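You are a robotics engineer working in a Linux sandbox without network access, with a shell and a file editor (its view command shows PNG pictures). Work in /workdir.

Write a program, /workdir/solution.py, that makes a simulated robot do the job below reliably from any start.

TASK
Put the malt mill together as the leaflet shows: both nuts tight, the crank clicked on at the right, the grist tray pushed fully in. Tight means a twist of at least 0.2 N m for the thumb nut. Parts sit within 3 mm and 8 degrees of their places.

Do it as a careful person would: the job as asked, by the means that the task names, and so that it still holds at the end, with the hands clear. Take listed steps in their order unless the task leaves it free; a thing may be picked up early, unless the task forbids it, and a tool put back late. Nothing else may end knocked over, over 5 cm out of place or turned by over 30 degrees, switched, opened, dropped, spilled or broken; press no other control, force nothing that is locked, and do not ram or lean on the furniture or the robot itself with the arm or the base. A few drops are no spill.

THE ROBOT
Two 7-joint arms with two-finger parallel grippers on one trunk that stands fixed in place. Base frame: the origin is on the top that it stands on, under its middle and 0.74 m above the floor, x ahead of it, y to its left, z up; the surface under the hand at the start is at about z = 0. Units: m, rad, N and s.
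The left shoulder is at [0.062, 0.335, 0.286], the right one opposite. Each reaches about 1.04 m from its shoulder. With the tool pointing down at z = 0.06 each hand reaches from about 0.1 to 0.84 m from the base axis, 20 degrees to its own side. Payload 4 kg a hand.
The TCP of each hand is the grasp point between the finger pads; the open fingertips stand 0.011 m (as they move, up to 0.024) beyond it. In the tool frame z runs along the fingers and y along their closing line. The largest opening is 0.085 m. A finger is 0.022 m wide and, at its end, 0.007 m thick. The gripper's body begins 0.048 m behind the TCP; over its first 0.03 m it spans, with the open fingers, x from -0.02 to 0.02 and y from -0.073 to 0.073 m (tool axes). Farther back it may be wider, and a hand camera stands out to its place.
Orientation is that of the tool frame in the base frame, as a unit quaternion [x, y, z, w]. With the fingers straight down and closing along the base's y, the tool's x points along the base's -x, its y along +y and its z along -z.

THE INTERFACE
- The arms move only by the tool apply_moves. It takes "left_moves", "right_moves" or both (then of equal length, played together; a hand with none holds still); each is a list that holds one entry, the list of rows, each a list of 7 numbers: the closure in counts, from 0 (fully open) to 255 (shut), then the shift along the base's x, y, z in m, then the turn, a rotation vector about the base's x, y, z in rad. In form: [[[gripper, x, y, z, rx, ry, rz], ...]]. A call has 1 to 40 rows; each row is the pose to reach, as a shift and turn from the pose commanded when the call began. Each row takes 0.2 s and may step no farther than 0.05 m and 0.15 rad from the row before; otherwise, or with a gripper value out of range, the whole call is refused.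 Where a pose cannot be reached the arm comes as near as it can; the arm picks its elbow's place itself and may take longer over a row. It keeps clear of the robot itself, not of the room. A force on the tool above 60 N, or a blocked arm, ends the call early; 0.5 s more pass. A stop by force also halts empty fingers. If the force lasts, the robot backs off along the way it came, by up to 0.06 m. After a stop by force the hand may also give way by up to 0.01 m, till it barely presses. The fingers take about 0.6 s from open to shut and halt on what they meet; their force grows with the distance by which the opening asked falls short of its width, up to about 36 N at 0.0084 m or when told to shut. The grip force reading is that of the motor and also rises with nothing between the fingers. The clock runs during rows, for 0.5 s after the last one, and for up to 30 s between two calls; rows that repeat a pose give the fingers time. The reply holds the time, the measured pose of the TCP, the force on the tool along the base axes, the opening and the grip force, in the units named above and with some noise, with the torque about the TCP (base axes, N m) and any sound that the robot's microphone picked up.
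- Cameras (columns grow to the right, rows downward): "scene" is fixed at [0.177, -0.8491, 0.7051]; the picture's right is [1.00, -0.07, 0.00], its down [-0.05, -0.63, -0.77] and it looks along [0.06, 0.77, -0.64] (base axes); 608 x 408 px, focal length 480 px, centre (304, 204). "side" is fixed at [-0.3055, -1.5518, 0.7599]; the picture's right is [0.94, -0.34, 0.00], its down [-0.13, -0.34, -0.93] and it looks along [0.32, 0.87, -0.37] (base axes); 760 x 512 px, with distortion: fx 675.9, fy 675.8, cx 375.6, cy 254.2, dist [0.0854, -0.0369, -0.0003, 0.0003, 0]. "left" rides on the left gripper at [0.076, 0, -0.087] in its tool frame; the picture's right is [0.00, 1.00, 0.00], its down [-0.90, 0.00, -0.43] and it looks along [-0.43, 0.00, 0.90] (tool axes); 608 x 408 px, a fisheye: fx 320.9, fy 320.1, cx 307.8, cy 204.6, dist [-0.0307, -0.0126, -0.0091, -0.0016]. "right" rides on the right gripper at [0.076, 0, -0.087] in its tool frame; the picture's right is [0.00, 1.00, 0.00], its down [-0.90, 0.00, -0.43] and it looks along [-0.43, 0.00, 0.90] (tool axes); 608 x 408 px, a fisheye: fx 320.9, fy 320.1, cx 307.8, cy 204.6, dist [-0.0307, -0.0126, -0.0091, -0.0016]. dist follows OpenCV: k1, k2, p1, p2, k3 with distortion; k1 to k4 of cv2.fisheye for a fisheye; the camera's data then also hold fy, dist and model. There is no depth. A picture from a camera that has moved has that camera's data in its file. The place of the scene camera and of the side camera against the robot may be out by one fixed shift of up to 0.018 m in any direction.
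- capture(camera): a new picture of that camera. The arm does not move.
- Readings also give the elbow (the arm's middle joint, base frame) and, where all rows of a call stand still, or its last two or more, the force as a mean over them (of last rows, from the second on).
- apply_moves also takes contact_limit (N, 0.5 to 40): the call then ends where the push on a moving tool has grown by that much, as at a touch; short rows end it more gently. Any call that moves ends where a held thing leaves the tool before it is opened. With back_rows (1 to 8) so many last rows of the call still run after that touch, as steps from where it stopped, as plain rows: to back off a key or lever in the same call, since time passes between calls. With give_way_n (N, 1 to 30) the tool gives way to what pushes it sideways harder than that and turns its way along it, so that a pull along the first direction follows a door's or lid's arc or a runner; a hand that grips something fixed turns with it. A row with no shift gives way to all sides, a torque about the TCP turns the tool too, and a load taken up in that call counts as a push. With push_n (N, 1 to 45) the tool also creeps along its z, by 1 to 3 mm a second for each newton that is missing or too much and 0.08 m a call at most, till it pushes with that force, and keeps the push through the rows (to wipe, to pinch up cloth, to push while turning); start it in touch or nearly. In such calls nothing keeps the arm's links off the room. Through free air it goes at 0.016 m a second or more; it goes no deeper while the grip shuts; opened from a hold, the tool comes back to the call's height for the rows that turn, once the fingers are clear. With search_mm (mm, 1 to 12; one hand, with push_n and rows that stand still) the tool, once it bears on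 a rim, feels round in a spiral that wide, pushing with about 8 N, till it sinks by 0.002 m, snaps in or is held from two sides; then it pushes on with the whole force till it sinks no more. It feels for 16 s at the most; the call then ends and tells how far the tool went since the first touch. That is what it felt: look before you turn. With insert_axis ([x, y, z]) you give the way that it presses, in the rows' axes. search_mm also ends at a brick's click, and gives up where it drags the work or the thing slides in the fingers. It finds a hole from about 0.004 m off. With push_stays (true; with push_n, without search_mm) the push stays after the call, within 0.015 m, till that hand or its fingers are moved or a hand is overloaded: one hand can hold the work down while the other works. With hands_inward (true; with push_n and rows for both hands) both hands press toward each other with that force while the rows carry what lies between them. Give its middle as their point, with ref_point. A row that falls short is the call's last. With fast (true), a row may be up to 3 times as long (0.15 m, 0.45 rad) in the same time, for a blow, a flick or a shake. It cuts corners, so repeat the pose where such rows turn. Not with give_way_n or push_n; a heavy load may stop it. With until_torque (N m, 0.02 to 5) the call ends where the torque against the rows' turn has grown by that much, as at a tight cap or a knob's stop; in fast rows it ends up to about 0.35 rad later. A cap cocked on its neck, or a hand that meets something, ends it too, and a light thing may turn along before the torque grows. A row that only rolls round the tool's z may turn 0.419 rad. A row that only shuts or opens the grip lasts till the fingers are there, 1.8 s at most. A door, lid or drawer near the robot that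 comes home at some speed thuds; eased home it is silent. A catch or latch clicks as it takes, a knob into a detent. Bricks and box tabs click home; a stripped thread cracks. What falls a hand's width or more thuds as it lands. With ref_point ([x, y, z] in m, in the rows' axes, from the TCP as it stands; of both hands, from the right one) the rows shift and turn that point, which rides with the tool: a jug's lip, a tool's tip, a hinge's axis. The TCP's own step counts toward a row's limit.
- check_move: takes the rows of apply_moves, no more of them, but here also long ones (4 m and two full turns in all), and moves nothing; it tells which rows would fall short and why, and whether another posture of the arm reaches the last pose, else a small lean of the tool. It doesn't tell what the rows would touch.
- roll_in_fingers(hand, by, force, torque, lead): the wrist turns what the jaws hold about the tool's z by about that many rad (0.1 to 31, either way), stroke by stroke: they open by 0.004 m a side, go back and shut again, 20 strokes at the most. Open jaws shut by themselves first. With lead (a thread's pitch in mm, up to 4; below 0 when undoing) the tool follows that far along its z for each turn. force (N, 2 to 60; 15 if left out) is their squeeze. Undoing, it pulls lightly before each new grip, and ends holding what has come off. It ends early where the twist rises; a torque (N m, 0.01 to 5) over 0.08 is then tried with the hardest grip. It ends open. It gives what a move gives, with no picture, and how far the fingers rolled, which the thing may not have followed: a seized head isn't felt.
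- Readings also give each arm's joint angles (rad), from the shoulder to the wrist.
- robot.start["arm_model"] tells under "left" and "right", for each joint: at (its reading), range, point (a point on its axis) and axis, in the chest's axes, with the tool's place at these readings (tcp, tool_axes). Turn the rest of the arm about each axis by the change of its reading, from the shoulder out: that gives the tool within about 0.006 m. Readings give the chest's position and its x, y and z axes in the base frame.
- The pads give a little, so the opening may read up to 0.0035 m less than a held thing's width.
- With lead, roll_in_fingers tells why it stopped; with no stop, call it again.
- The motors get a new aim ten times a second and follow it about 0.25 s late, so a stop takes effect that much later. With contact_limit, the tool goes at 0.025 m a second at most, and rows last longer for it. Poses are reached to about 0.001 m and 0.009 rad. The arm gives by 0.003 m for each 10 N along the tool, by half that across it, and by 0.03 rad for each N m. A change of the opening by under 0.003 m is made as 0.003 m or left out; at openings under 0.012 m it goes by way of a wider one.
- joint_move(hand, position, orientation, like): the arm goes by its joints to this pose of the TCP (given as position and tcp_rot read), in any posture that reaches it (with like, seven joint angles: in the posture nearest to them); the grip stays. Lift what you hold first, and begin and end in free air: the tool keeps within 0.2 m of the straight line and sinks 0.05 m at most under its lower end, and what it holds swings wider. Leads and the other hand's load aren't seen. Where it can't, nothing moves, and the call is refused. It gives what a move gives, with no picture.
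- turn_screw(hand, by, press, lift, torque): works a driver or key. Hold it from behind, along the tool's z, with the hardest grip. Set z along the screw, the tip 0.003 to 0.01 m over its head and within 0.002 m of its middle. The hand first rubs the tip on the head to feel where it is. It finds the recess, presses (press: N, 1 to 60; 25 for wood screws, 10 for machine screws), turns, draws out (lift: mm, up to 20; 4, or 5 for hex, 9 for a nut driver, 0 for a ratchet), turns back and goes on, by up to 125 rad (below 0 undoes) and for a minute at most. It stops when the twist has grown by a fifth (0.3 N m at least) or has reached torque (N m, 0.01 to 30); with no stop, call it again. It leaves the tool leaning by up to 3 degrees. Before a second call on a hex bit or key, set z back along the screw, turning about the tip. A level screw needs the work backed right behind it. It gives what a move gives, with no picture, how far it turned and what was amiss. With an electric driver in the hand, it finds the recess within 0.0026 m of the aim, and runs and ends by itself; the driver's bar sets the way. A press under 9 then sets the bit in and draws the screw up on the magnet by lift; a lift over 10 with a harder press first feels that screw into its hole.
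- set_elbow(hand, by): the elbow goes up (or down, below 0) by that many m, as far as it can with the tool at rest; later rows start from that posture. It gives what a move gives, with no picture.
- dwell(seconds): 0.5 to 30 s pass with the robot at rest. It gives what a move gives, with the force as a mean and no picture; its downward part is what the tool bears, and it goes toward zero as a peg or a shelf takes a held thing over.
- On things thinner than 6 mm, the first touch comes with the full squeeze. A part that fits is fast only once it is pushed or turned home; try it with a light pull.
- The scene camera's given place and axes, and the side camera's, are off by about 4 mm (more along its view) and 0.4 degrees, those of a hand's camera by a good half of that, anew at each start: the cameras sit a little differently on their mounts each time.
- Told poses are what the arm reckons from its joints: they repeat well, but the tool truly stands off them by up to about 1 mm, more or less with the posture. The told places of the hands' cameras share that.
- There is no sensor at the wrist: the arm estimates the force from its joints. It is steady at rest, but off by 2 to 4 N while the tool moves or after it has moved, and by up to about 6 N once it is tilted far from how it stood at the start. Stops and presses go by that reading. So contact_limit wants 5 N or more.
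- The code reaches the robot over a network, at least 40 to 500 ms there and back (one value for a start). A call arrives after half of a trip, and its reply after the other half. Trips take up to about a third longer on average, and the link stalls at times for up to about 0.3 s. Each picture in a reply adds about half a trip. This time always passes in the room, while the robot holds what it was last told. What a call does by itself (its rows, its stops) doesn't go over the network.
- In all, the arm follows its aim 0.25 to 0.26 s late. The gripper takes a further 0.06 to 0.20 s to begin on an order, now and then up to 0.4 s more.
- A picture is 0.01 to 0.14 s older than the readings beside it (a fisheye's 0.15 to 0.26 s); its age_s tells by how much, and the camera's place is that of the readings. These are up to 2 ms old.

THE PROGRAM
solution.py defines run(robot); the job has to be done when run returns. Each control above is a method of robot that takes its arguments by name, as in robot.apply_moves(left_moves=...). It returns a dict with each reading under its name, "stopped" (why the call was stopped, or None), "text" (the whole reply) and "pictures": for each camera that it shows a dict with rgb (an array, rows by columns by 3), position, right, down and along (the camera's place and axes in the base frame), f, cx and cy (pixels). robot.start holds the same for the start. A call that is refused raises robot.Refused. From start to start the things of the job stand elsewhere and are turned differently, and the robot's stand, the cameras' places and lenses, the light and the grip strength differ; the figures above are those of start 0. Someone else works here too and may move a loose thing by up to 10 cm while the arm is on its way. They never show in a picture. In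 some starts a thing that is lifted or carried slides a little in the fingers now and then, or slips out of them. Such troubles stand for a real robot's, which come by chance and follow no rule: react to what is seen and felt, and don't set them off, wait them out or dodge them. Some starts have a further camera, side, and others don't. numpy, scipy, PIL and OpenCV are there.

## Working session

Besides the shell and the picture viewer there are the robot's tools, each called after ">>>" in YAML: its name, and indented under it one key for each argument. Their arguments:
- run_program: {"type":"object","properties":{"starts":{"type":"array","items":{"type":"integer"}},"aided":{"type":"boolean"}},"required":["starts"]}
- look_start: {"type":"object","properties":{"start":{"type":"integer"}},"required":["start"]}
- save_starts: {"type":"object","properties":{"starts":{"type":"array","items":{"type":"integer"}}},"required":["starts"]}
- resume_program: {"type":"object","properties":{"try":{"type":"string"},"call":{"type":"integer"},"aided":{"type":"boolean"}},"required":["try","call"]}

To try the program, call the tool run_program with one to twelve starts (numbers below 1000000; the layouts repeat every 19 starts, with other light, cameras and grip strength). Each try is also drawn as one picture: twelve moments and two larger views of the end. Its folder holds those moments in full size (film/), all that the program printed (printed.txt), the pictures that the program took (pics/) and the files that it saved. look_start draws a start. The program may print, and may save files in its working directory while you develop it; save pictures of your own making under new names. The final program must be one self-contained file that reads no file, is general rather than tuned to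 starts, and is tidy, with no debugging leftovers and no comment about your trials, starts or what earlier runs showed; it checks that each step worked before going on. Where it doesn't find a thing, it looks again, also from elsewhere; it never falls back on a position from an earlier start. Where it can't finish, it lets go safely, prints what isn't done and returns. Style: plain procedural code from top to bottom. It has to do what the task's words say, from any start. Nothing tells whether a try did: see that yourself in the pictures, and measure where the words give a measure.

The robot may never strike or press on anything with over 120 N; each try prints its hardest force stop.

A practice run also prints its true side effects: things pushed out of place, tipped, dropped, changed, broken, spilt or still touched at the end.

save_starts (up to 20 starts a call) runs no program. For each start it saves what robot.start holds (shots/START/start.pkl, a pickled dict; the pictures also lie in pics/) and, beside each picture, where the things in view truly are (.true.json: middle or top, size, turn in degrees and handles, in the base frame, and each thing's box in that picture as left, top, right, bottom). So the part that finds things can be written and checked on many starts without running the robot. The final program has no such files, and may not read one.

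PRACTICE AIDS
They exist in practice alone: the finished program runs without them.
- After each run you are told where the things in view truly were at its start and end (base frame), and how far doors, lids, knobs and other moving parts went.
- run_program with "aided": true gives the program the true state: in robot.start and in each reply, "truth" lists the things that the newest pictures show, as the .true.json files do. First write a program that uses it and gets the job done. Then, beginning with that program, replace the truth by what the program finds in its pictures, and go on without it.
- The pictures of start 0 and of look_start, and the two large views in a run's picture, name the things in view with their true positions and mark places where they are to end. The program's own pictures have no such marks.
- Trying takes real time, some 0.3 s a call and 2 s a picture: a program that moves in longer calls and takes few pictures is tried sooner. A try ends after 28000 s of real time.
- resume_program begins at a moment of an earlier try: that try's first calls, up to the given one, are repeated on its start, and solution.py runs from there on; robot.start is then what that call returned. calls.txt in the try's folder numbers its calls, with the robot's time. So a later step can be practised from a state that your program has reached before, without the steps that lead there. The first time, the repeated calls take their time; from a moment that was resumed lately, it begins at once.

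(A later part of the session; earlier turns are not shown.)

```bash
cd /workdir; ls; wc -l src/*.py dev/*.py; cat src/a_geo.py src/b_mot.py
```

```text
dev
pics
runs
shots
solution.py
src
src_v1
start0
   223 src/a_geo.py
   227 src/b_mot.py
   213 src/c_vis.py
   137 src/d_plan.py
   192 src/e_find.py
   318 src/f_job.py
    51 dev/base.py
    13 dev/crop.py
    10 dev/crops.py
    35 dev/drop.py
    11 dev/f1.py
    23 dev/f2.py
    22 dev/g1.py
    71 dev/hook.py
     9 dev/k2.py
    22 dev/kin.py
    14 dev/lay.py
    57 dev/load.py
    13 dev/mont.py
    99 dev/mot.py
    98 dev/pfit.py
    17 dev/show.py
    21 dev/t1.py
     9 dev/t10.py
    21 dev/t11.py
     9 dev/t12.py
    20 dev/t13.py
    13 dev/t14.py
     9 dev/t15.py
    24 dev/t16.py
    10 dev/t17.py
     5 dev/t2.py
    25 dev/t3.py
     4 dev/t4.py
     4 dev/t5.py
     4 dev/t6.py
    29 dev/t7.py
    17 dev/t8.py
    11 dev/t9.py
    18 dev/tri.py
   104 dev/vis.py
    22 dev/x1.py
    21 dev/x2.py
  2275 total
"""Put the malt mill together in the order of its leaflet.

The hand cameras find each part by fitting its shape to the edges in their pictures. For every part a hand and a grasp
are chosen that reach it and its seat without touching anything else. Each part is looked at before it is taken, in the
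fingers, and on its seat. Shapes are written in mm; everything else is in m, rad and N.
"""
from functools import lru_cache
from heapq import heappop, heappush
from itertools import islice, product

import cv2
import numpy as np
from scipy.spatial import ConvexHull
from scipy.spatial.transform import Rotation

MM = 0.001
PI = np.pi
CELL = 0.0025
OPEN = 0.0853
SIDE = {"left": 1, "right": -1}
DOWN = np.diag([-1.0, 1.0, -1.0, 1.0])

state = {}      # the robot, its latest readings and what its fingers were told
things = {}     # name -> pose in the base frame; a name begins with the kind of its shape


class Stuck(Exception):
    """A step cannot be done as things stand."""


# ---------------------------------------------------------------- poses

def pose(at=(0, 0, 0), turn=(0, 0, 0)):
    T = np.eye(4)
    T[:3, :3] = Rotation.from_rotvec(turn).as_matrix()
    T[:3, 3] = at
    return T


def flat(x, y, z=0.0, yaw=0.0):
    return pose((x, y, z), (0, 0, yaw))


def aim(at, yaw=0.0, pitch=0.0, roll=0.0):
    """A tool pose. With no angles it points down and has its camera toward the robot; pitch points it ahead."""
    return flat(*at, yaw) @ pose(turn=(0, -pitch, 0)) @ pose(turn=(roll, 0, 0)) @ DOWN


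def raised(T, by):
    return flat(0, 0, by) @ T


def inv(T):
    back = np.eye(4)
    back[:3, :3] = T[:3, :3].T
    back[:3, 3] = -T[:3, :3].T @ T[:3, 3]
    return back


def apply(T, points):
    return np.asarray(points) @ T[:3, :3].T + T[:3, 3]


def turn_of(T):
    return Rotation.from_matrix(T[:3, :3]).as_rotvec()


def distance(A, B):
    return np.linalg.norm(A[:3, 3] - B[:3, 3])


def wrap(angle):
    return (angle + PI) % (2 * PI) - PI


# ---------------------------------------------------------------- shapes, as sets of convex solids

def box(x0, x1, y0, y1, z0, z1):
    return np.array(list(product((x0, x1), (y0, y1), (z0, z1)))) * MM


def circle(axis, u, v, w, radius, sides=12):
    a = np.arange(sides) * 2 * PI / sides
    points = np.stack([u + radius * np.cos(a), v + radius * np.sin(a), np.full(sides, w)], 1) * MM
    return points if axis == "z" else points[:, [0, 2, 1]]


def rod(axis, u, v, *profile, sides=24):
    """A turned solid along y or z; the profile lists (place on the axis, radius)."""
    return np.vstack([circle(axis, u, v, w, radius, sides) for w, radius in profile])


def walls(low, high, thick):
    """Four walls from one rectangle (half x, half y, z) to another."""
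    return [np.array([(s * (x - d), k * y, z) if along_y else (k * x, s * (y - d), z)
                      for (x, y, z), d, k in product((low, high), (0, thick), (1, -1))]) * MM
            for s, along_y in product((1, -1), (True, False))]


def with_mirror(solids):
    return solids + [solid * [1, -1, 1] for solid in solids]


def fingertip(width):
    """How far the fingertips stand beyond the TCP at this opening."""
    return np.sqrt(0.057 ** 2 - (width / 2 - 0.006) ** 2) - 0.0327


def fingers(width, x):
    """The fingers, their links and the palm in the tool frame; links and palm reach x mm from the closing plane."""
    h, t = width / MM / 2, fingertip(width) / MM
    finger = np.vstack([box(-8, 8, h, h + 7, t - 37, t), box(-11, 11, h, h + 7, t - 37, t - 3),
                        box(-11, 11, h, h + 13, t - 37, t - 7)])
    links = np.vstack([box(-x, x, h, h + 14, t - 45, t - 35), box(-x, x, h, h + 33, t - 50, t - 45),
                       box(-x, x, 10, 66 + h / 4, -90, -70)])
    return with_mirror([finger, links]) + [box(-x, x, -43, 43, -100, -44)]


WRIST = [rod("z", 0, 0, (-96, 47), (-360, 51), sides=12), box(-60, 0, -22, 22, -120, -78),
         box(40, 104, -29, 29, -125, -78), box(0, 88, -49, 49, -170, -131)]

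# kind -> (solids, rims of holes). The frame's origin lies on the table under the middle of the roller.
SHAPES = {
    "frame": ([box(-48, 57.5, -65.5, 65.5, 0, 4), box(46, 52, -31, 31, 4, 59)] + with_mirror([
        box(-38, 52, 31, 48.8, 4, 68), box(-38, 17.6, 31, 48.8, 68, 85.5), box(-38, -6.4, 31, 48.8, 85.5, 98),
        box(6.4, 17.6, 31, 48.8, 85.5, 98), box(17.6, 24.4, 36, 48.8, 68, 98), box(24.4, 52, 31, 48.8, 68, 98),
        rod("z", -21, 40, (98, 2.9), (126.3, 2.9), (127.5, 1.9), sides=16),
        rod("z", 21, 40, (98, 3), (118.2, 3), (122.2, 1.6), sides=16)]),
        with_mirror([circle("z", x, 58, 4.5, 3) for x in (-38, 48)])),
    "roller": ([rod("y", 0, 0, (-30, 15), (-28, 17), (28, 17), (30, 15)), rod("y", 0, 0, (-55.6, 6), (51, 6)),
                rod("y", 0, 0, (-73.4, 3.4), (-71.4, 4.9), (-55.6, 4.9))], []),
    "plate": ([box(-2.7, 2.7, -35.6, 35.6, 0, 29.5), box(-2.7, 2.7, -20, 20, 29.5, 55.6)], []),
    "cap": ([box(-30.9, 30.9, -8.9, 8.9, 0, 11.9)], [circle("z", x, 0, z, 3.4) for x in (-21, 21) for z in (0, 11.9)]),
    "nut": ([rod("z", 0, 0, (4, 12.5), (14, 12.5)), rod("z", 0, 0, (0, 7.7), (4, 7.7))],
            [circle("z", 0, 0, z, 3.3) for z in (0, 14)]),
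    "hopper": (walls((45, 61.9, 62), (45, 61.9, 83.9), 2) + walls((15, 30, 4.6), (45, 61.9, 62), 2)
               + with_mirror([box(-18, 18, 28, 48.5, 0, 4.6), box(-30, 30, 53, 60, 62, 64)])
               + [box(13, 18, -28, 28, 0, 4.6), box(-18, -13, -28, 28, 0, 4.6)],
               with_mirror([circle("z", 0, 40, 4.6, 3.3)])),
    "guard": ([box(35, 41, -58, 58, 0, 3), box(-41, -35, -58, 58, 0, 3), box(-35, 35, -12.3, 12.3, 0, 3),
               rod("z", 0, 0, (3, 7.9), (26.7, 7.9), (27.7, 6.9))]
              + with_mirror([box(-35, 35, y0, y1, 0, 3) for y0, y1 in ((21.7, 27.4), (36.8, 42.5), (52, 58))]), []),
    "crank": ([rod("y", 0, 0, (0, 10.9), (-21.8, 10.9)), box(0, 67.5, -13.5, -20.5, -8.5, 8.5),
               rod("y", 60, 0, (-20.5, 8.2), (-25.5, 10.7), (-57.5, 10.7), (-62.5, 7.7))], [circle("y", 0, 0, 0, 5)]),
    "tray": (walls((45, 29.2, 0), (45, 29.2, 40), 2.5) + [box(-45, 45, -29.2, 29.2, 0, 2.5),
                                                         box(-69.5, -45, -3.9, 3.9, 11, 34.5)], []),
    "cradle": ([box(-26, 26, -40, 40, 0, 4), box(-15, -12, -27, 27, 4, 10), box(12, 15, -27, 27, 4, 10)], []),
    "rack": ([box(-14, 14, -43.5, 43.5, 0, 15)], []),
    "leaflet": ([np.vstack([box(0, 193, -210, 210, 0, 0), box(162, 168, -210, 210, 257, 257)])], []),
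    "wall": ([box(340, 500, -900, 900, 0, 600), box(270, 500, -900, 900, 290, 345)], []),
    "pipework": ([box(-160, 115, -800, -448, 0, 30), box(90, 340, -1000, -560, 0, 260)], []),
    "trunk": (with_mirror([rod("z", 62, 335, (0, 52), (240, 52), sides=12),
                           rod("z", 62, 335, (240, 75), (450, 75), sides=12)])
              + [rod("z", 0, 0, (0, 50), (150, 50), sides=12)], []),
}


def kind_of(name):
    return name.split()[0]


def build(solids, rims=(), step=0.003):
    """Points along the outer edges of a shape, each with its direction and its two faces, and the solids' planes."""
    hulls = [ConvexHull(solid) for solid in solids]
    planes = [np.unique(hull.equations.round(7), axis=0) for hull in hulls]
    edges = [(a, b, np.zeros(3), np.zeros(3)) for rim in rims for a, b in zip(rim, np.roll(rim, 1, 0))]
    for hull in hulls:
        normals = hull.equations[:, :3]
        edges += [(*hull.points[np.delete(hull.simplices[i], k)], normals[i], normals[j])
                  for (i, k), j in np.ndenumerate(hull.neighbors) if i < j and normals[i] @ normals[j] < 0.9999]
    samples = []
    for a, b, one, other in edges:
        length = np.linalg.norm(b - a)
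        count = max(1, round(length / step))
        samples += [(a + (b - a) * (i + 0.5) / count, (b - a) / length, one, other) for i in range(count)]
    points, along, one, other = np.array(samples).transpose(1, 0, 2)
    sharp = (one * other).sum(1) < 0.9
    u = np.cross(along, [0.31, 0.53, 0.79])
    u /= np.linalg.norm(u, axis=1, keepdims=True)
    a = np.arange(24)[:, None] * PI / 12
    around = points[:, None] + 0.2 * MM * (np.cos(a) * u[:, None] + np.sin(a) * np.cross(along, u)[:, None])
    buried = np.any([(around @ p[:, :3].T + p[:, 3] < 1e-6).all(2) for p in planes], 0).sum(1)
    keep = (buried < 22) & ((abs(buried - 12) > 1) | ~sharp | ~one.any(1))
    corners = np.vstack([*solids, *(solid.mean(0) for solid in solids)])
    return {"points": points[keep], "along": along[keep], "one": one[keep], "other": other[keep], "sharp": sharp[keep],
            "planes": planes, "skin": np.vstack([corners, points[keep]]), "low": corners.min(0), "high": corners.max(0)}


@lru_cache(None)
def shape(kind):
    return build(*SHAPES[kind], step={"wall": 0.012, "pipework": 0.02, "trunk": 0.02, "leaflet": 0.008}.get(kind, 0.003))


@lru_cache(None)
def hand_shape(width_mm):
    return build(fingers(width_mm * MM, 23) + WRIST, step=0.008)


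@lru_cache(None)
def finger_shape(width_mm):
    return build(fingers(width_mm * MM, 12), step=0.05)


def bounds(name, T):
    """The lowest and the highest x, y and z of a thing at this pose."""
    points = apply(T, shape(kind_of(name))["skin"])
    return np.array([points.min(0), points.max(0)])


def gap(one, A, other, B, far):
    """About how far two shapes at these poses are apart, up to far; below 0 where they overlap."""
    least = far
    for body, T, points in ((other, inv(B) @ A, one["skin"]), (one, inv(A) @ B, other["skin"])):
        points = apply(T, points)
        points = points[((points > body["low"] - far) & (points < body["high"] + far)).all(1)]
        if len(points):
            least = min(least, *((points @ p[:, :3].T + p[:, 3]).max(1).min() for p in body["planes"]))
    return least


def clearance(body, T, but=(), far=0.03):
    """The gap from a shape at this pose to the nearest thing, up to far."""
    return min(gap(body, T, shape(kind_of(name)), at, far) for name, at in things.items() if name not in but)


# ---------------------------------------------------------------- moving


def call(control, **arguments):
    reply = getattr(state["robot"], control)(**arguments)
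    state["readings"].update(reply)
    return reply


def reading(hand, name):
    return state["readings"][f"{hand}_{name}"]


def tool(hand):
    return pose(reading(hand, "position"), Rotation.from_quat(reading(hand, "tcp_rot")).as_rotvec())


def shoulder(hand):
    return np.array([0.062, 0.335 * SIDE[hand], 0.286])


def wrist(hand, T):
    """The wrist's centre as seen from the shoulder."""
    return T[:3, 3] - 0.31 * T[:3, 2] - shoulder(hand)


def heading(T):
    """The tool's turn about the vertical, apart from its lean."""
    return np.arctan2(-T[1, 0] - T[0, 1], T[1, 1] - T[0, 0])


def twist_of(hand, T, near=0.0):
    """The last joint's twist for a tool pose: of those that are whole turns apart, the one nearest to near."""
    x, y, _ = wrist(hand, T)
    return near + wrap(PI - SIDE[hand] * (heading(T) - np.arctan2(y, x)) - near)


def polar(hand, T, near=0.0):
    """A tool pose as the wrist's bearing, radius and height, the last joint's twist, and the tool's lean."""
    x, y, z = wrist(hand, T)
    lean = turn_of(T @ DOWN @ flat(0, 0, 0, -heading(T)))
    return np.array([np.arctan2(y, x), np.hypot(x, y), z, twist_of(hand, T, near), *lean[:2]])


def from_polar(hand, bearing, radius, z, twist, lean_x, lean_y):
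    T = pose(turn=(lean_x, lean_y, 0)) @ aim((0, 0, 0), bearing + SIDE[hand] * (PI - twist))
    T[:3, 3] = shoulder(hand) + [radius * np.cos(bearing), radius * np.sin(bearing), z] + 0.31 * T[:3, 2]
    return T


def in_reach(hand, T):
    return 0.25 < np.linalg.norm(wrist(hand, T)) < 0.722


def strain(hand, T):
    """0 for an easy pose, more toward the ends of the arm's reach and of its twist, infinite beyond them."""
    twist, stretch = abs(twist_of(hand, T)), np.linalg.norm(wrist(hand, T))
    if not in_reach(hand, T) or twist > 2.95:
        return np.inf
    return max(0, twist - 2.5) + 8 * max(0, 0.31 - stretch, stretch - 0.66)


def fractions(steps):
    """Shares of a way that takes so many full steps, beginning and ending gently."""
    if steps <= 1:
        return np.ones(1)
    speeds = np.r_[0.35, 0.7, np.ones(max(0, int(np.ceil(steps - 2.1)))), 0.7, 0.35]
    return np.cumsum(speeds) / speeds.sum()


def line(A, B, step=0.035):
    shift, turn = B[:3, 3] - A[:3, 3], turn_of(B @ inv(A))
    shares = fractions(max(np.linalg.norm(shift) / step, np.linalg.norm(turn) / 0.13))
    return [pose(A[:3, 3] + shift * f, turn_of(pose(turn=turn * f) @ A)) for f in shares]


def arc(hand, A, B, twist):
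    """A swing about the shoulder, which keeps the last joint inside its range."""
    a, b = polar(hand, A, twist), polar(hand, B)
    coarse = [from_polar(hand, *(a + (b - a) * f)) for f in np.linspace(0, 1, 11)]
    steps = 10 * max(max(distance(P, Q) / 0.033, np.linalg.norm(turn_of(Q @ inv(P))) / 0.135)
                     for P, Q in zip(coarse, coarse[1:]))
    return [from_polar(hand, *(a + (b - a) * f)) for f in fractions(steps)]


def rows_for(hand, poses):
    A = tool(hand)
    return [[state["closure"][hand], *(T[:3, 3] - A[:3, 3]).tolist(), *turn_of(T @ inv(A)).tolist()] for T in poses]


def play(hand, poses, **options):
    """Lead the tool through the poses; returns why it was stopped, or None."""
    while poses:
        rows = rows_for(hand, poses[:40])
        count = next((i for i, row in enumerate(rows) if np.linalg.norm(row[4:]) > 2.9), len(rows))
        stopped = call("apply_moves", **{f"{hand}_moves": [rows[:count]]}, **options)["stopped"]
        poses = poses[count:]
        if stopped or (poses and distance(tool(hand), poses[0]) > 0.049):
            return stopped or "the arm fell short"
    return None


def move(hand, T, step=0.035, **options):
    return play(hand, line(tool(hand), T, step) + [T], **options)


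def settle(hand, T):
    """Go to a pose nearby, and make up for what the arm falls short."""
    for _ in range(3):
        move(hand, T, 0.02)
        if distance(tool(hand), T) < 0.4 * MM and np.linalg.norm(turn_of(T @ inv(tool(hand)))) < 0.006:
            return


def closure_for(width):
    return float(np.clip(255 * (1 - width / OPEN), 0, 255))


def set_fingers(hand, width):
    if closure_for(width) != state["closure"][hand]:
        state["closure"][hand] = closure_for(width)
        play(hand, [tool(hand)])


def room(hand, T, load):
    """How far the hand at this pose, and its load (name, tool pose in its frame) if it has one, are from all things."""
    if not in_reach(hand, T):
        return -1.0
    but = load[:1] if load else ()
    own = clearance(hand_shape(round(reading(hand, "width") / 0.01) * 10), T, but)
    return min(own, clearance(shape(kind_of(load[0])), T @ inv(load[1]), but)) if load else own


def route(hand, A, B, load=None, twist=0.0):
    """Poses that swing from A to B and rise over whatever stands in the way, a load staying low; or None."""
    def bottom(T):
        return bounds(load[0], T @ inv(load[1]))[0, 2] if load else T[2, 3] - 0.02

    @lru_cache(None)
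    def stop(i, level):
        T = raised(across[i], level * 0.02 - bottom(across[i]))
        free = room(hand, T, load) if level >= lowest and T[2, 3] < 0.47 else -1
        if free < (0.004 if 0 < i < last else -0.002) and not (i == 0 and begin < level < begin + 6):
            return T, np.inf
        return T, 1 + 0.15 * level * bool(load) + 600 * max(0, 0.022 - free)

    across = [A] + arc(hand, A, raised(B, bottom(A) - bottom(B)), twist)
    last, lowest = len(across) - 1, 2 if load else 5
    begin, end = (max(lowest, round(bottom(T) / 0.02)) for T in (A, B))
    ways, reached = [(0, 0, begin, [])], set()
    while ways:
        cost, i, level, before = heappop(ways)
        if (i, level) == (last, end):
            return line(A, stop(0, begin)[0]) + [stop(*at)[0] for at in before] + line(stop(last, end)[0], B)
        if (i, level) not in reached:
            reached.add((i, level))
            for ahead, up in ((1, 0), (1, 1), (1, -1), (0, 1), (0, -1)):
                at = i + ahead, level + up
                if at[0] <= last and stop(*at)[1] < np.inf:
                    heappush(ways, (cost + stop(*at)[1] - ahead + 0.1 * abs(up), *at, before + [at]))
    return None


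def feasible(hand, poses):
    """Whether the arm, as it stands now, can follow these poses."""
    rows = np.array(rows_for(hand, poses[::-max(3, int(np.ceil(len(poses) / 39)))][::-1]))
    for before, row in zip(rows, rows[1:]):
        angle = np.linalg.norm(row[4:]) + 1e-9
        row[4:] = min((row[4:] * (1 + k * 2 * PI / angle) for k in (-1, 0, 1)),
                      key=lambda turn: np.linalg.norm(turn - before[4:]))
    try:
        return "every row is in reach" in state["robot"].check_move(**{f"{hand}_moves": [rows.tolist()]})["text"]
    except state["robot"].Refused:
        return False


def twist_now(hand):
    """The last joint's twist, with that of the forearm counted in."""
    joints = reading(hand, "joint angles")
    return joints[6] + wrap(2 * joints[4]) / 2 * abs(np.cos(joints[5]))


def check_hold(hand):
    """Make sure that the fingers still hold their load, and note where it is."""
    load = state["load"]
    things[load["name"]] = tool(hand) @ inv(load["tool"])
    if reading(hand, "width") < load["width"] / 2:
        state["load"] = None
        raise Stuck("it slipped out of the fingers")


def travel(hand, T):
    """Go to a pose over everything that stands in the way."""
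    load = state["load"] and (state["load"]["name"], state["load"]["tool"])
    poses = route(hand, tool(hand), T, load, twist_now(hand))
    if poses is None:
        raise Stuck(f"the {hand} hand has no clear way")
    stopped = play(hand, poses + [T])
    if load:
        check_hold(hand)
    if stopped:
        raise Stuck(f"the {hand} hand was stopped on its way ({stopped})")


def by_joints(hand, T):
    """Go to a pose high above the table by the joints, into the posture with the elbow up."""
    bearing, _, _, twist = polar(hand, T)[:4]
    call("joint_move", hand=hand, position=T[:3, 3].tolist(),
         orientation=Rotation.from_matrix(T[:3, :3]).as_quat().tolist(),
         like=[-SIDE[hand] * bearing, 0.1, 0.0, 1.55, 0.0, 1.5, twist])


def park(hand):
    """Take the hand out to its own side."""
    T = from_polar(hand, 0.95 * SIDE[hand], 0.33, 0.40, 0.5, 0, 0)
    if distance(tool(hand), T) > 0.01:
        travel(hand, T)
        by_joints(hand, T)


def use(hand):
    """Make room for this hand to work."""
    if state["busy"] != hand:
        park("left" if hand == "right" else "right")
        state["busy"] = hand
```

```bash
cd /workdir; cat src/c_vis.py src/d_plan.py
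```

```text
# ---------------------------------------------------------------- seeing

def look(hand):
    """A new picture of a hand's camera, with the hand as it stands."""
    view = dict(state["robot"].capture(camera=hand)["pictures"][hand])
    axes = Rotation.from_matrix(np.stack([view["right"], view["down"], view["along"]], 1))
    view.update(hand=hand, told=pose(view["position"], axes.as_rotvec()), tool=tool(hand),
                width=round(reading(hand, "width") / MM))
    view["image"] = cv2.GaussianBlur(view["rgb"].astype(np.float32), (0, 0), 0.6)
    return view


def camera(view):
    return view["told"] @ state["mount"][view["hand"]]


def project(view, points):
    """Pixels of points in the frame of a fisheye camera."""
    radius = np.hypot(points[..., 0], points[..., 1]) + 1e-12
    angle = np.minimum(np.arctan2(radius, points[..., 2]), 1.3)
    scale = angle * np.polyval([*view["dist"][3::-1], 1.0], angle ** 2) / radius
    return np.stack([view["cx"] + view["f"] * scale * points[..., 0],
                     view["cy"] + view["fy"] * scale * points[..., 1]], -1)


def in_picture(view, pixels):
    height, width = view["rgb"].shape[:2]
    return (((pixels > 4) & (pixels < [width - 5, height - 5])).all(-1)
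            & (np.hypot(pixels[..., 0] - view["cx"], pixels[..., 1] - view["cy"]) < 312))


def hidden(points, eye, planes):
    """Which points have one of these solids between them and the eye."""
    behind = np.zeros(len(points), bool)
    for p in planes:
        height, slope = points @ p[:, :3].T + p[:, 3] + 0.15 * MM, (eye - points) @ p[:, :3].T
        crossing = -height / np.where(abs(slope) < 1e-12, 1e-12, slope)
        behind |= np.where(slope < 0, crossing, 0).max(1).clip(0) < np.where(slope >= 0, crossing, 1).min(1).clip(None, 1)
    return behind


def outline(body, eye):
    """The edge points that a shape shows to an eye at this place in its frame."""
    sight = eye - body["points"]
    grazing = ((sight * body["one"]).sum(1) > 0) != ((sight * body["other"]).sum(1) > 0)
    index = np.flatnonzero(body["sharp"] | grazing)
    return index[~hidden(body["points"][index], eye, body["planes"])]


def in_sight(view, name, points):
    """Which of these points the view shows, with neither the fingers nor a thing other than the named one before them."""
    eye = camera(view)
    seen = in_picture(view, project(view, apply(inv(eye), points)))
    rays = points - eye[:3, 3]
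    rays /= np.linalg.norm(rays, axis=1, keepdims=True)
    others = [(shape(kind_of(other)), T) for other, T in things.items() if other not in (name, "wall")]
    for body, T in others + [(finger_shape(view["width"]), view["tool"])]:
        middle = apply(T, (body["low"] + body["high"]) / 2) - eye[:3, 3]
        near = seen & (middle @ middle - (rays @ middle) ** 2 < ((body["high"] - body["low"]) ** 2).sum() / 4)
        if near.any():
            seen[near] = ~hidden(apply(inv(T), points[near]), (inv(T) @ eye)[:3, 3], body["planes"])
    return seen


def visible(view, name, T):
    """The edge points of a thing at this pose that the view should show."""
    body = shape(kind_of(name))
    index = outline(body, (inv(T) @ camera(view))[:3, 3])
    return index[in_sight(view, name, apply(T, body["points"][index]))]


def nearest_edges(view, points, along, reach, slack):
    """For points on lines in the camera's frame: the picture's edge within reach pixels, its normal and its weight.

    With slack, all points together are first slid by up to that many pixels to where they meet the most edges."""
    pixels = project(view, points)
    tangent = project(view, points + 1e-4 * along) - pixels
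    tangent /= np.linalg.norm(tangent, axis=1, keepdims=True) + 1e-12
    normal = tangent[:, ::-1] * [1, -1]
    offsets = np.arange(-reach - slack - 1, reach + slack + 1.01, 0.5)
    profile = 0
    for aside in (-2, 0, 2):
        at = (pixels[:, None] + offsets[:, None] * normal[:, None] + aside * tangent[:, None]).astype(np.float32)
        profile += cv2.remap(view["image"], at[..., 0], at[..., 1], cv2.INTER_CUBIC, borderMode=cv2.BORDER_REPLICATE) / 3
    slope = np.linalg.norm(profile[:, 2:] - profile[:, :-2], axis=2)
    before, here, after, offsets = slope[:, :-2], slope[:, 1:-1], slope[:, 2:], offsets[2:-2]
    weight = ((here >= before) & (here > after) & (here > 2.5)) * here / (here + 10)
    each, middle = np.arange(len(points)), np.zeros(len(points))
    if slack:
        slides = np.array([d for d in product(range(-slack, slack + 1), repeat=2) if np.hypot(*d) <= slack])
        smeared = cv2.GaussianBlur(weight ** 2, (13, 1), 2.0)
        met = smeared[each, (2 * (slides @ normal.T - offsets[0])).round().astype(int)].sum(1)
        middle = normal @ slides[(met * (1 - 0.2 * (slides ** 2).sum(1) / slack ** 2)).argmax()]
    off = offsets - middle[:, None]
    weight *= abs(off) <= reach
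    best = (weight * np.exp(-0.5 * (off / (0.6 * reach)) ** 2)).argmax(1)
    before, here, after, weight = (a[each, best] for a in (before, here, after, weight))
    shift = offsets[best] + 0.25 * (before - after) / np.minimum(before - 2 * here + after, -1e-6)
    return pixels + np.where(weight > 0, shift, 0)[:, None] * normal, normal, weight


def adjust(name, views, placed, spread, slack):
    """Tune unknowns, each about spread from 0, till the thing's edges lie on those of the views.

    placed(x, i) gives its pose for view i. Returns x and how well the edges are backed by the pictures (0 to 1)."""
    body, spread = shape(kind_of(name)), np.array(spread)
    x = np.zeros(len(spread))
    for count, reach in enumerate((6, 5, 4, 3, 2)):
        if count in (0, 2):
            seen = [visible(view, name, placed(x, i)) for i, view in enumerate(views)]
        if sum(map(len, seen)) < 12:
            return x, 0.0
        misses, slopes, weights = [], [], []
        for i, (view, index) in enumerate(zip(views, seen)):
            if len(index):
                to_camera = [inv(camera(view)) @ placed(x + dx, i) for dx in np.eye(len(x) + 1, len(x), -1) * 1e-5]
                points = np.array([apply(T, body["points"][index]) for T in to_camera])
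                found, normal, weight = nearest_edges(view, points[0], body["along"][index] @ to_camera[0][:3, :3].T,
                                                      reach, 0 if count else slack)
                miss = ((project(view, points) - found) * normal).sum(-1)
                misses.append(miss[0])
                slopes.append((miss[1:] - miss[0]).T / 1e-5)
                weights.append(weight)
        miss, slope, weight = map(np.concatenate, (misses, slopes, weights))
        trust = weight
        for _ in range(6):
            step = -np.linalg.solve(slope.T @ (slope * trust[:, None]) + np.diag(spread ** -2),
                                    slope.T @ (trust * miss) + x / spread ** 2)
            trust = weight / (1 + ((miss + slope @ step) / (0.25 * reach)) ** 2)
        x = x + step
    return x, float(np.mean(weight * np.exp(-0.5 * ((miss + slope @ step) / 0.7) ** 2)))


def fit(name, views, T, spread, slack=0, axes=None):
    """The pose near T that fits the views best, and its backing.

    spread tells how far it may shift (m) along and turn (rad) about the given axes, else the base's through T."""
    axes = pose(T[:3, 3]) if axes is None else axes
    free = np.flatnonzero(spread)

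    def placed(x, _=0):
        change = np.zeros(6)
        change[free] = x
        return axes @ pose(change[:3], change[3:]) @ inv(axes) @ T

    x, backing = adjust(name, views, placed, np.array(spread)[free], slack)
    return placed(x), backing


def calibrate(hand, views):
    """Work out from views of the frame how the camera sits on this hand, and where the frame is."""
    def mill(x):
        return things["frame"] @ flat(*x[6:10])

    def placed(x, i):
        told = views[i]["told"]
        eye = pose(x[10 + 3 * i:13 + 3 * i]) @ told @ state["mount"][hand] @ pose(x[:3], x[3:6])
        return camera(views[i]) @ inv(eye) @ mill(x)

    spread = [3 * MM] * 3 + [0.005] * 3 + [5 * MM, 5 * MM, 0.1 * MM, 0.02] + [0.05 * MM] * 3 * len(views)
    x, backing = adjust("frame", views, placed, spread, 28)
    state["mount"][hand] = state["mount"][hand] @ pose(x[:3], x[3:6])
    things["frame"] = mill(x)
    return backing


def edge_map(name, views, xs, ys, z):
    """The edges that the views agree on in the plane at this height: their strength times exp(2i their direction)."""
    grid = np.stack([*np.meshgrid(xs, ys, indexing="ij"), np.full((len(xs), len(ys)), z)], -1)
    total, count = 0, 0.4
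    for view in views:
        at = project(view, apply(inv(camera(view)), grid)).astype(np.float32)
        blur = np.clip(0.4 * CELL * view["f"] / max(camera(view)[2, 3] - z, 0.1), 0.5, 3)
        image = cv2.remap(cv2.GaussianBlur(view["image"], (0, 0), blur), at[..., 0], at[..., 1], cv2.INTER_LINEAR)
        seen = in_sight(view, name, grid[::2, ::2].reshape(-1, 3)).reshape(grid[::2, ::2].shape[:2])
        seen = cv2.erode(np.kron(seen, np.ones((2, 2), np.float32)), np.ones((3, 3)))[:len(xs), :len(ys)]
        image = np.log(image + 25)
        edges = ((cv2.Sobel(image, -1, 1, 0) - 1j * cv2.Sobel(image, -1, 0, 1)) ** 2).mean(2)
        total, count = total + seen * edges / (abs(edges) + 0.02), count + seen
    total = (total / count).astype(np.complex64)
    return cv2.GaussianBlur(np.stack([total.real, total.imag]).transpose(1, 2, 0).copy(), (0, 0), 0.6)


def candidates(name, rest, views, area, yaws, count, sectors=1):
    """Poses in the area (x from, to, y from, to) at which the thing, lying as rest, matches the views' edges best."""
    body = shape(kind_of(name))
    index = outline(body, apply(inv(rest), (0, 0, 2.0)))
    points, along = apply(rest, body["points"][index]), body["along"][index] @ rest[:3, :3].T
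    keep = np.flatnonzero(abs(along[:, 2]) < 0.3)
    keep = np.random.default_rng(0).permutation(keep)[:120]
    points, direction = points[keep], np.arctan2(along[keep, 1], along[keep, 0])
    rim = int(np.hypot(points[:, 0], points[:, 1]).max() / CELL) + 2
    xs, ys = (np.arange(low - rim * CELL, high + rim * CELL, CELL) for low, high in (area[:2], area[2:]))
    levels = (points[:, 2] / 0.007).round()
    maps = {level: edge_map(name, views, xs, ys, points[levels == level, 2].mean()) for level in set(levels)}
    nx, ny = len(xs) - 2 * rim, len(ys) - 2 * rim
    found = []
    for sector in np.array_split(yaws, sectors):
        best, best_yaw = np.full((nx, ny), -1.0, np.float32), np.zeros((nx, ny))
        for yaw in sector:
            cells = (apply(flat(0, 0, 0, yaw), points)[:, :2] / CELL).round().astype(int) + rim
            score = 0
            for (i, j), level, angle in zip(cells, levels, 2 * (direction + yaw)):
                score += maps[level][i:i + nx, j:j + ny] @ np.float32([np.cos(angle), np.sin(angle)])
            best_yaw[score > best] = yaw
            best = np.maximum(best, score)
        for _ in range(count):
            i, j = np.unravel_index(best.argmax(), best.shape)
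            found.append((flat(xs[i + rim], ys[j + rim], 0, best_yaw[i, j]) @ rest, best[i, j] / len(points)))
            best[max(0, i - 5):i + 6, max(0, j - 5):j + 6] = -1
    return found


# ---------------------------------------------------------------- choosing a hand and a grasp

X, Y, Z = np.eye(3)

# kind -> where the fingers may close on it: point, direction, width, room to spare as they come, how far their tips
# reach beyond the point (all in mm), and how much less that hold is liked
PINCHES = {
    "roller": [((0, y, 0), (np.cos(a), 0, np.sin(a)), 34, 20, 9, abs(a) + abs(y) / 40) for y in (0, 20, -20) for a in (0, 0.4, -0.4)]
              + [((0, y, 0), X, 12, 20, 6, 2) for y in (42, -43)],
    "plate": [((0, 0, 50), Y, 40, 18, 8, 0), ((0, 0, 45), Y, 40, 18, 8, 0.1), ((0, 0, 18), Y, 71.2, 13, 8, 0.3)]
             + [((0, y, z), X, 5.4, 20, 6, 0.8) for y, z in ((0, 48), (28, 20), (-28, 20))],
    "cap": [((0, 0, 9), X, 62, 14, 6.8, 0)] + [((x, 0, 9), Y, 18, 18, 6.8, 1 + abs(x) / 50) for x in (0, 20, -20)]
           + [((x, 0, 6), Z, 12, 18, 5, 1.5) for x in (0, 20, -20)],
    "nut": [((0, 0, 9), (np.cos(a), np.sin(a), 0), 25, 18, 6.5, 0) for a in np.arange(6) * PI / 6],
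    "hopper": [((x, 0, 76), X, 2, 20, 10, 0) for x in (44, -44)]
              + [((x, y, 77), Y, 2, 20, 9, 0.3 + abs(x) / 100) for x in (0, 22, -22) for y in (61, -61)]
              + [((x, y, 2.3), Z, 4.6, 12, 6, 1.2) for x in (10, -10) for y in (42, -42)],
    "guard": [((0, 0, 20), (np.cos(a), np.sin(a), 0), 16, 22, 9, 0) for a in np.arange(6) * PI / 6]
             + [((x, y, 1.5), Z, 3, 16, 5, 1.5) for x, y in ((37, 0), (-37, 0), (0, 55), (0, -55))],
    "crank": [((60, -42, 0), (np.cos(a), 0, np.sin(a)), 21.4, 18, 5.5, abs(a)) for a in (0, 0.2, -0.2)]
             + [((36, -17, 0), Y, 7, 18, 5, 1.5), ((0, -11, 0), Y, 21.8, 18, 5, 2)],
    "tray": [((-58, 0, 25), Y, 8, 20, 11, 0), ((0, 0, 30), Y, 58.4, 18, 12, 0.3), ((44, 0, 32), X, 2.5, 20, 10, 0.5),
             ((-36, 0, 20), Z, 40, 18, 8, 1.5)],
}

# kind -> the turns after which it lies still on the table, besides upright
FALLEN = {"plate": [Y * PI / 2, X * PI / 2], "cap": [X * PI / 2], "nut": [Y * PI / 2, X * PI],
          "hopper": [Y * 1.16, X * 1.36], "guard": [Y * 2.51], "crank": [X * PI], "tray": [X * PI / 2, -X * PI / 2]}


def on_table(name, turn):
    return raised(pose(turn=turn), -bounds(name, pose(turn=turn))[0, 2])


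def rests(name):
    """The poses in which a part lies on the table, the upright one first."""
    return [on_table(name, turn) for turn in [0 * Z] + FALLEN.get(kind_of(name), [])]


@lru_cache(None)
def grasps(kind):
    """The ways to hold a part, in its own frame: each pinch from all round, also less deep and with less gape."""
    ways = []
    for (at, across, width, spare, beyond, cost), sign in product(PINCHES[kind], (1, -1)):
        y = sign * np.array(across, float)
        x = np.cross(Z, y) if abs(y[2]) < 0.9 else X
        T = pose(np.array(at) * MM)
        T[:3, :3] = np.stack([x, y, np.cross(x, y)], 1) / [np.linalg.norm(x), 1, np.linalg.norm(x)]
        ways += [{"tool": T @ pose(turn=Y * angle) @ flat(0, 0, (beyond - less) * MM - fingertip(width * MM)),
                  "width": width * MM, "open": round(width + gape), "cost": cost + less / 10 + (gape < spare)}
                 for angle, less, gape in product(np.arange(32) * PI / 16, (0, 4), (spare, 7))]
    return ways


def off_table(way, T):
    """The grasp of a part at this pose, raised till the fingertips clear the table; None if that would spoil it."""
    tips = apply(T @ way["tool"], hand_shape(round(way["width"] / MM))["skin"])
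    by = max(0.0, 1.5 * MM - tips[:, 2].min())
    return {**way, "tool": inv(T) @ raised(T @ way["tool"], by), "cost": way["cost"] + 20 * by} if by < 0.012 else None


def backed(T, by):
    return T @ flat(0, 0, -by)


def hand_fits(poses, width_mm, name):
    """Whether the hand, opened that wide, is clear of the table and of all things but the named one at these poses."""
    body = hand_shape(width_mm)
    return all(apply(T, body["skin"])[:, 2].min() > 0.8 * MM and clearance(body, T, [name], 0.01) > 0.8 * MM for T in poses)


def plans(name, T, goals):
    """Hands, grasps and goals (of these pairs of pose and cost) for a part at T that leave room, the easiest first."""
    def upright(way, at):
        return -(at[2, :3] @ way["tool"][:3, 2]) > 0.5

    @lru_cache(None)
    def comes_in(i):
        poses, width = [backed(T @ ways[i]["tool"], by) for by in (0, 0.02, 0.05, 0.09)], ways[i]["open"]
        return (all(gap(hand_shape(width), at, shape(kind_of(name)), T, 0.01) > 0.8 * MM for at in poses)
                and hand_fits(poses, width, name))

    ways, options = list(filter(None, (off_table(way, T) for way in grasps(kind_of(name)) if upright(way, T)))), []
    for (i, way), hand in product(enumerate(ways), SIDE):
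        take = T @ way["tool"]
        cost = way["cost"] + strain(hand, take) + strain(hand, backed(take, 0.09)) + 0.05 * (hand != state["busy"])
        for goal, extra in goals:
            if cost < np.inf and upright(way, goal):
                put = goal @ way["tool"]
                lean = np.arccos(min(1, -max(take[2, 2], put[2, 2])))
                options.append((cost + extra + lean + strain(hand, put), i, hand, goal))
    options.sort(key=lambda option: option[0])
    for _, i, hand, goal in islice((option for option in options if option[0] < np.inf and comes_in(option[1])), 3000):
        put = goal @ ways[i]["tool"]
        if hand_fits([backed(put, by) for by in (0, 0.02, 0.06)], round(ways[i]["width"] / MM) + 4, name):
            yield hand, ways[i], goal


def choose(name, goals, off, onward=None):
    """The easiest hand, grasp and goal for taking a part to a goal by way of this shift off it, or None.

    With onward goals, only a goal will do from which the part could be taken on to one of those."""
    refused, leads_on = [], {}
    for hand, way, goal in plans(name, things[name], goals):
        take, put = things[name] @ way["tool"], goal @ way["tool"]
        ends = np.array([take, put])[:, :3, :3]
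        if len(refused) > 60:
            break
        if any(hand == other and abs(ends - those)[both].max() < 0.15 for other, those, both in refused):
            continue
        if id(goal) not in leads_on:
            leads_on[id(goal)] = onward is None or any(plans(name, goal, onward))
        if not leads_on[id(goal)]:
            continue
        use(hand)
        hover, above = backed(take, 0.09), flat(*off) @ put
        there = arc(hand, tool(hand), hover, twist_now(hand)) + line(hover, take)
        if not (feasible(hand, there) and route(hand, tool(hand), hover, twist=twist_now(hand))):
            refused.append((hand, ends, [0]))
        elif not (feasible(hand, there + arc(hand, take, above, twist_of(hand, take)) + line(above, put))
                  and route(hand, raised(take, 0.03), above, (name, way["tool"]), twist_of(hand, take))):
            refused.append((hand, ends, [0, 1]))
        else:
            return hand, way, goal
    return None


def free_spots(name):
    """Poses on the free table, each with its cost, where a part may be put or left to tip upright for a better grasp."""
    places = [flat(x, y) for x, y in product((0.2, 0.26, 0.32, 0.38, 0.44), np.arange(-0.3, 0.31, 0.05))]
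    free = [min(0.08, clearance(shape("nut"), T, [name], 0.2) - np.abs(bounds(name, np.eye(4))).max()) for T in places]
    costs = [abs(T[1, 3]) + abs(T[0, 3] - 0.28) - 6 * room + (distance(T, things[name]) < 0.05) for T, room in zip(places, free)]
    lying = [(rest, 2 * np.linalg.norm(turn_of(rest))) for rest in rests(name)] + [(on_table(name, 0.7 * Y), 4)]
    return [(places[i] @ flat(0, 0, 0, yaw) @ rest, costs[i] + abs(yaw) / 10 + cost)
            for i in np.argsort(costs)[:4] if free[i] > 0 for yaw in np.arange(-4, 4) * PI / 4 for rest, cost in lying]
```

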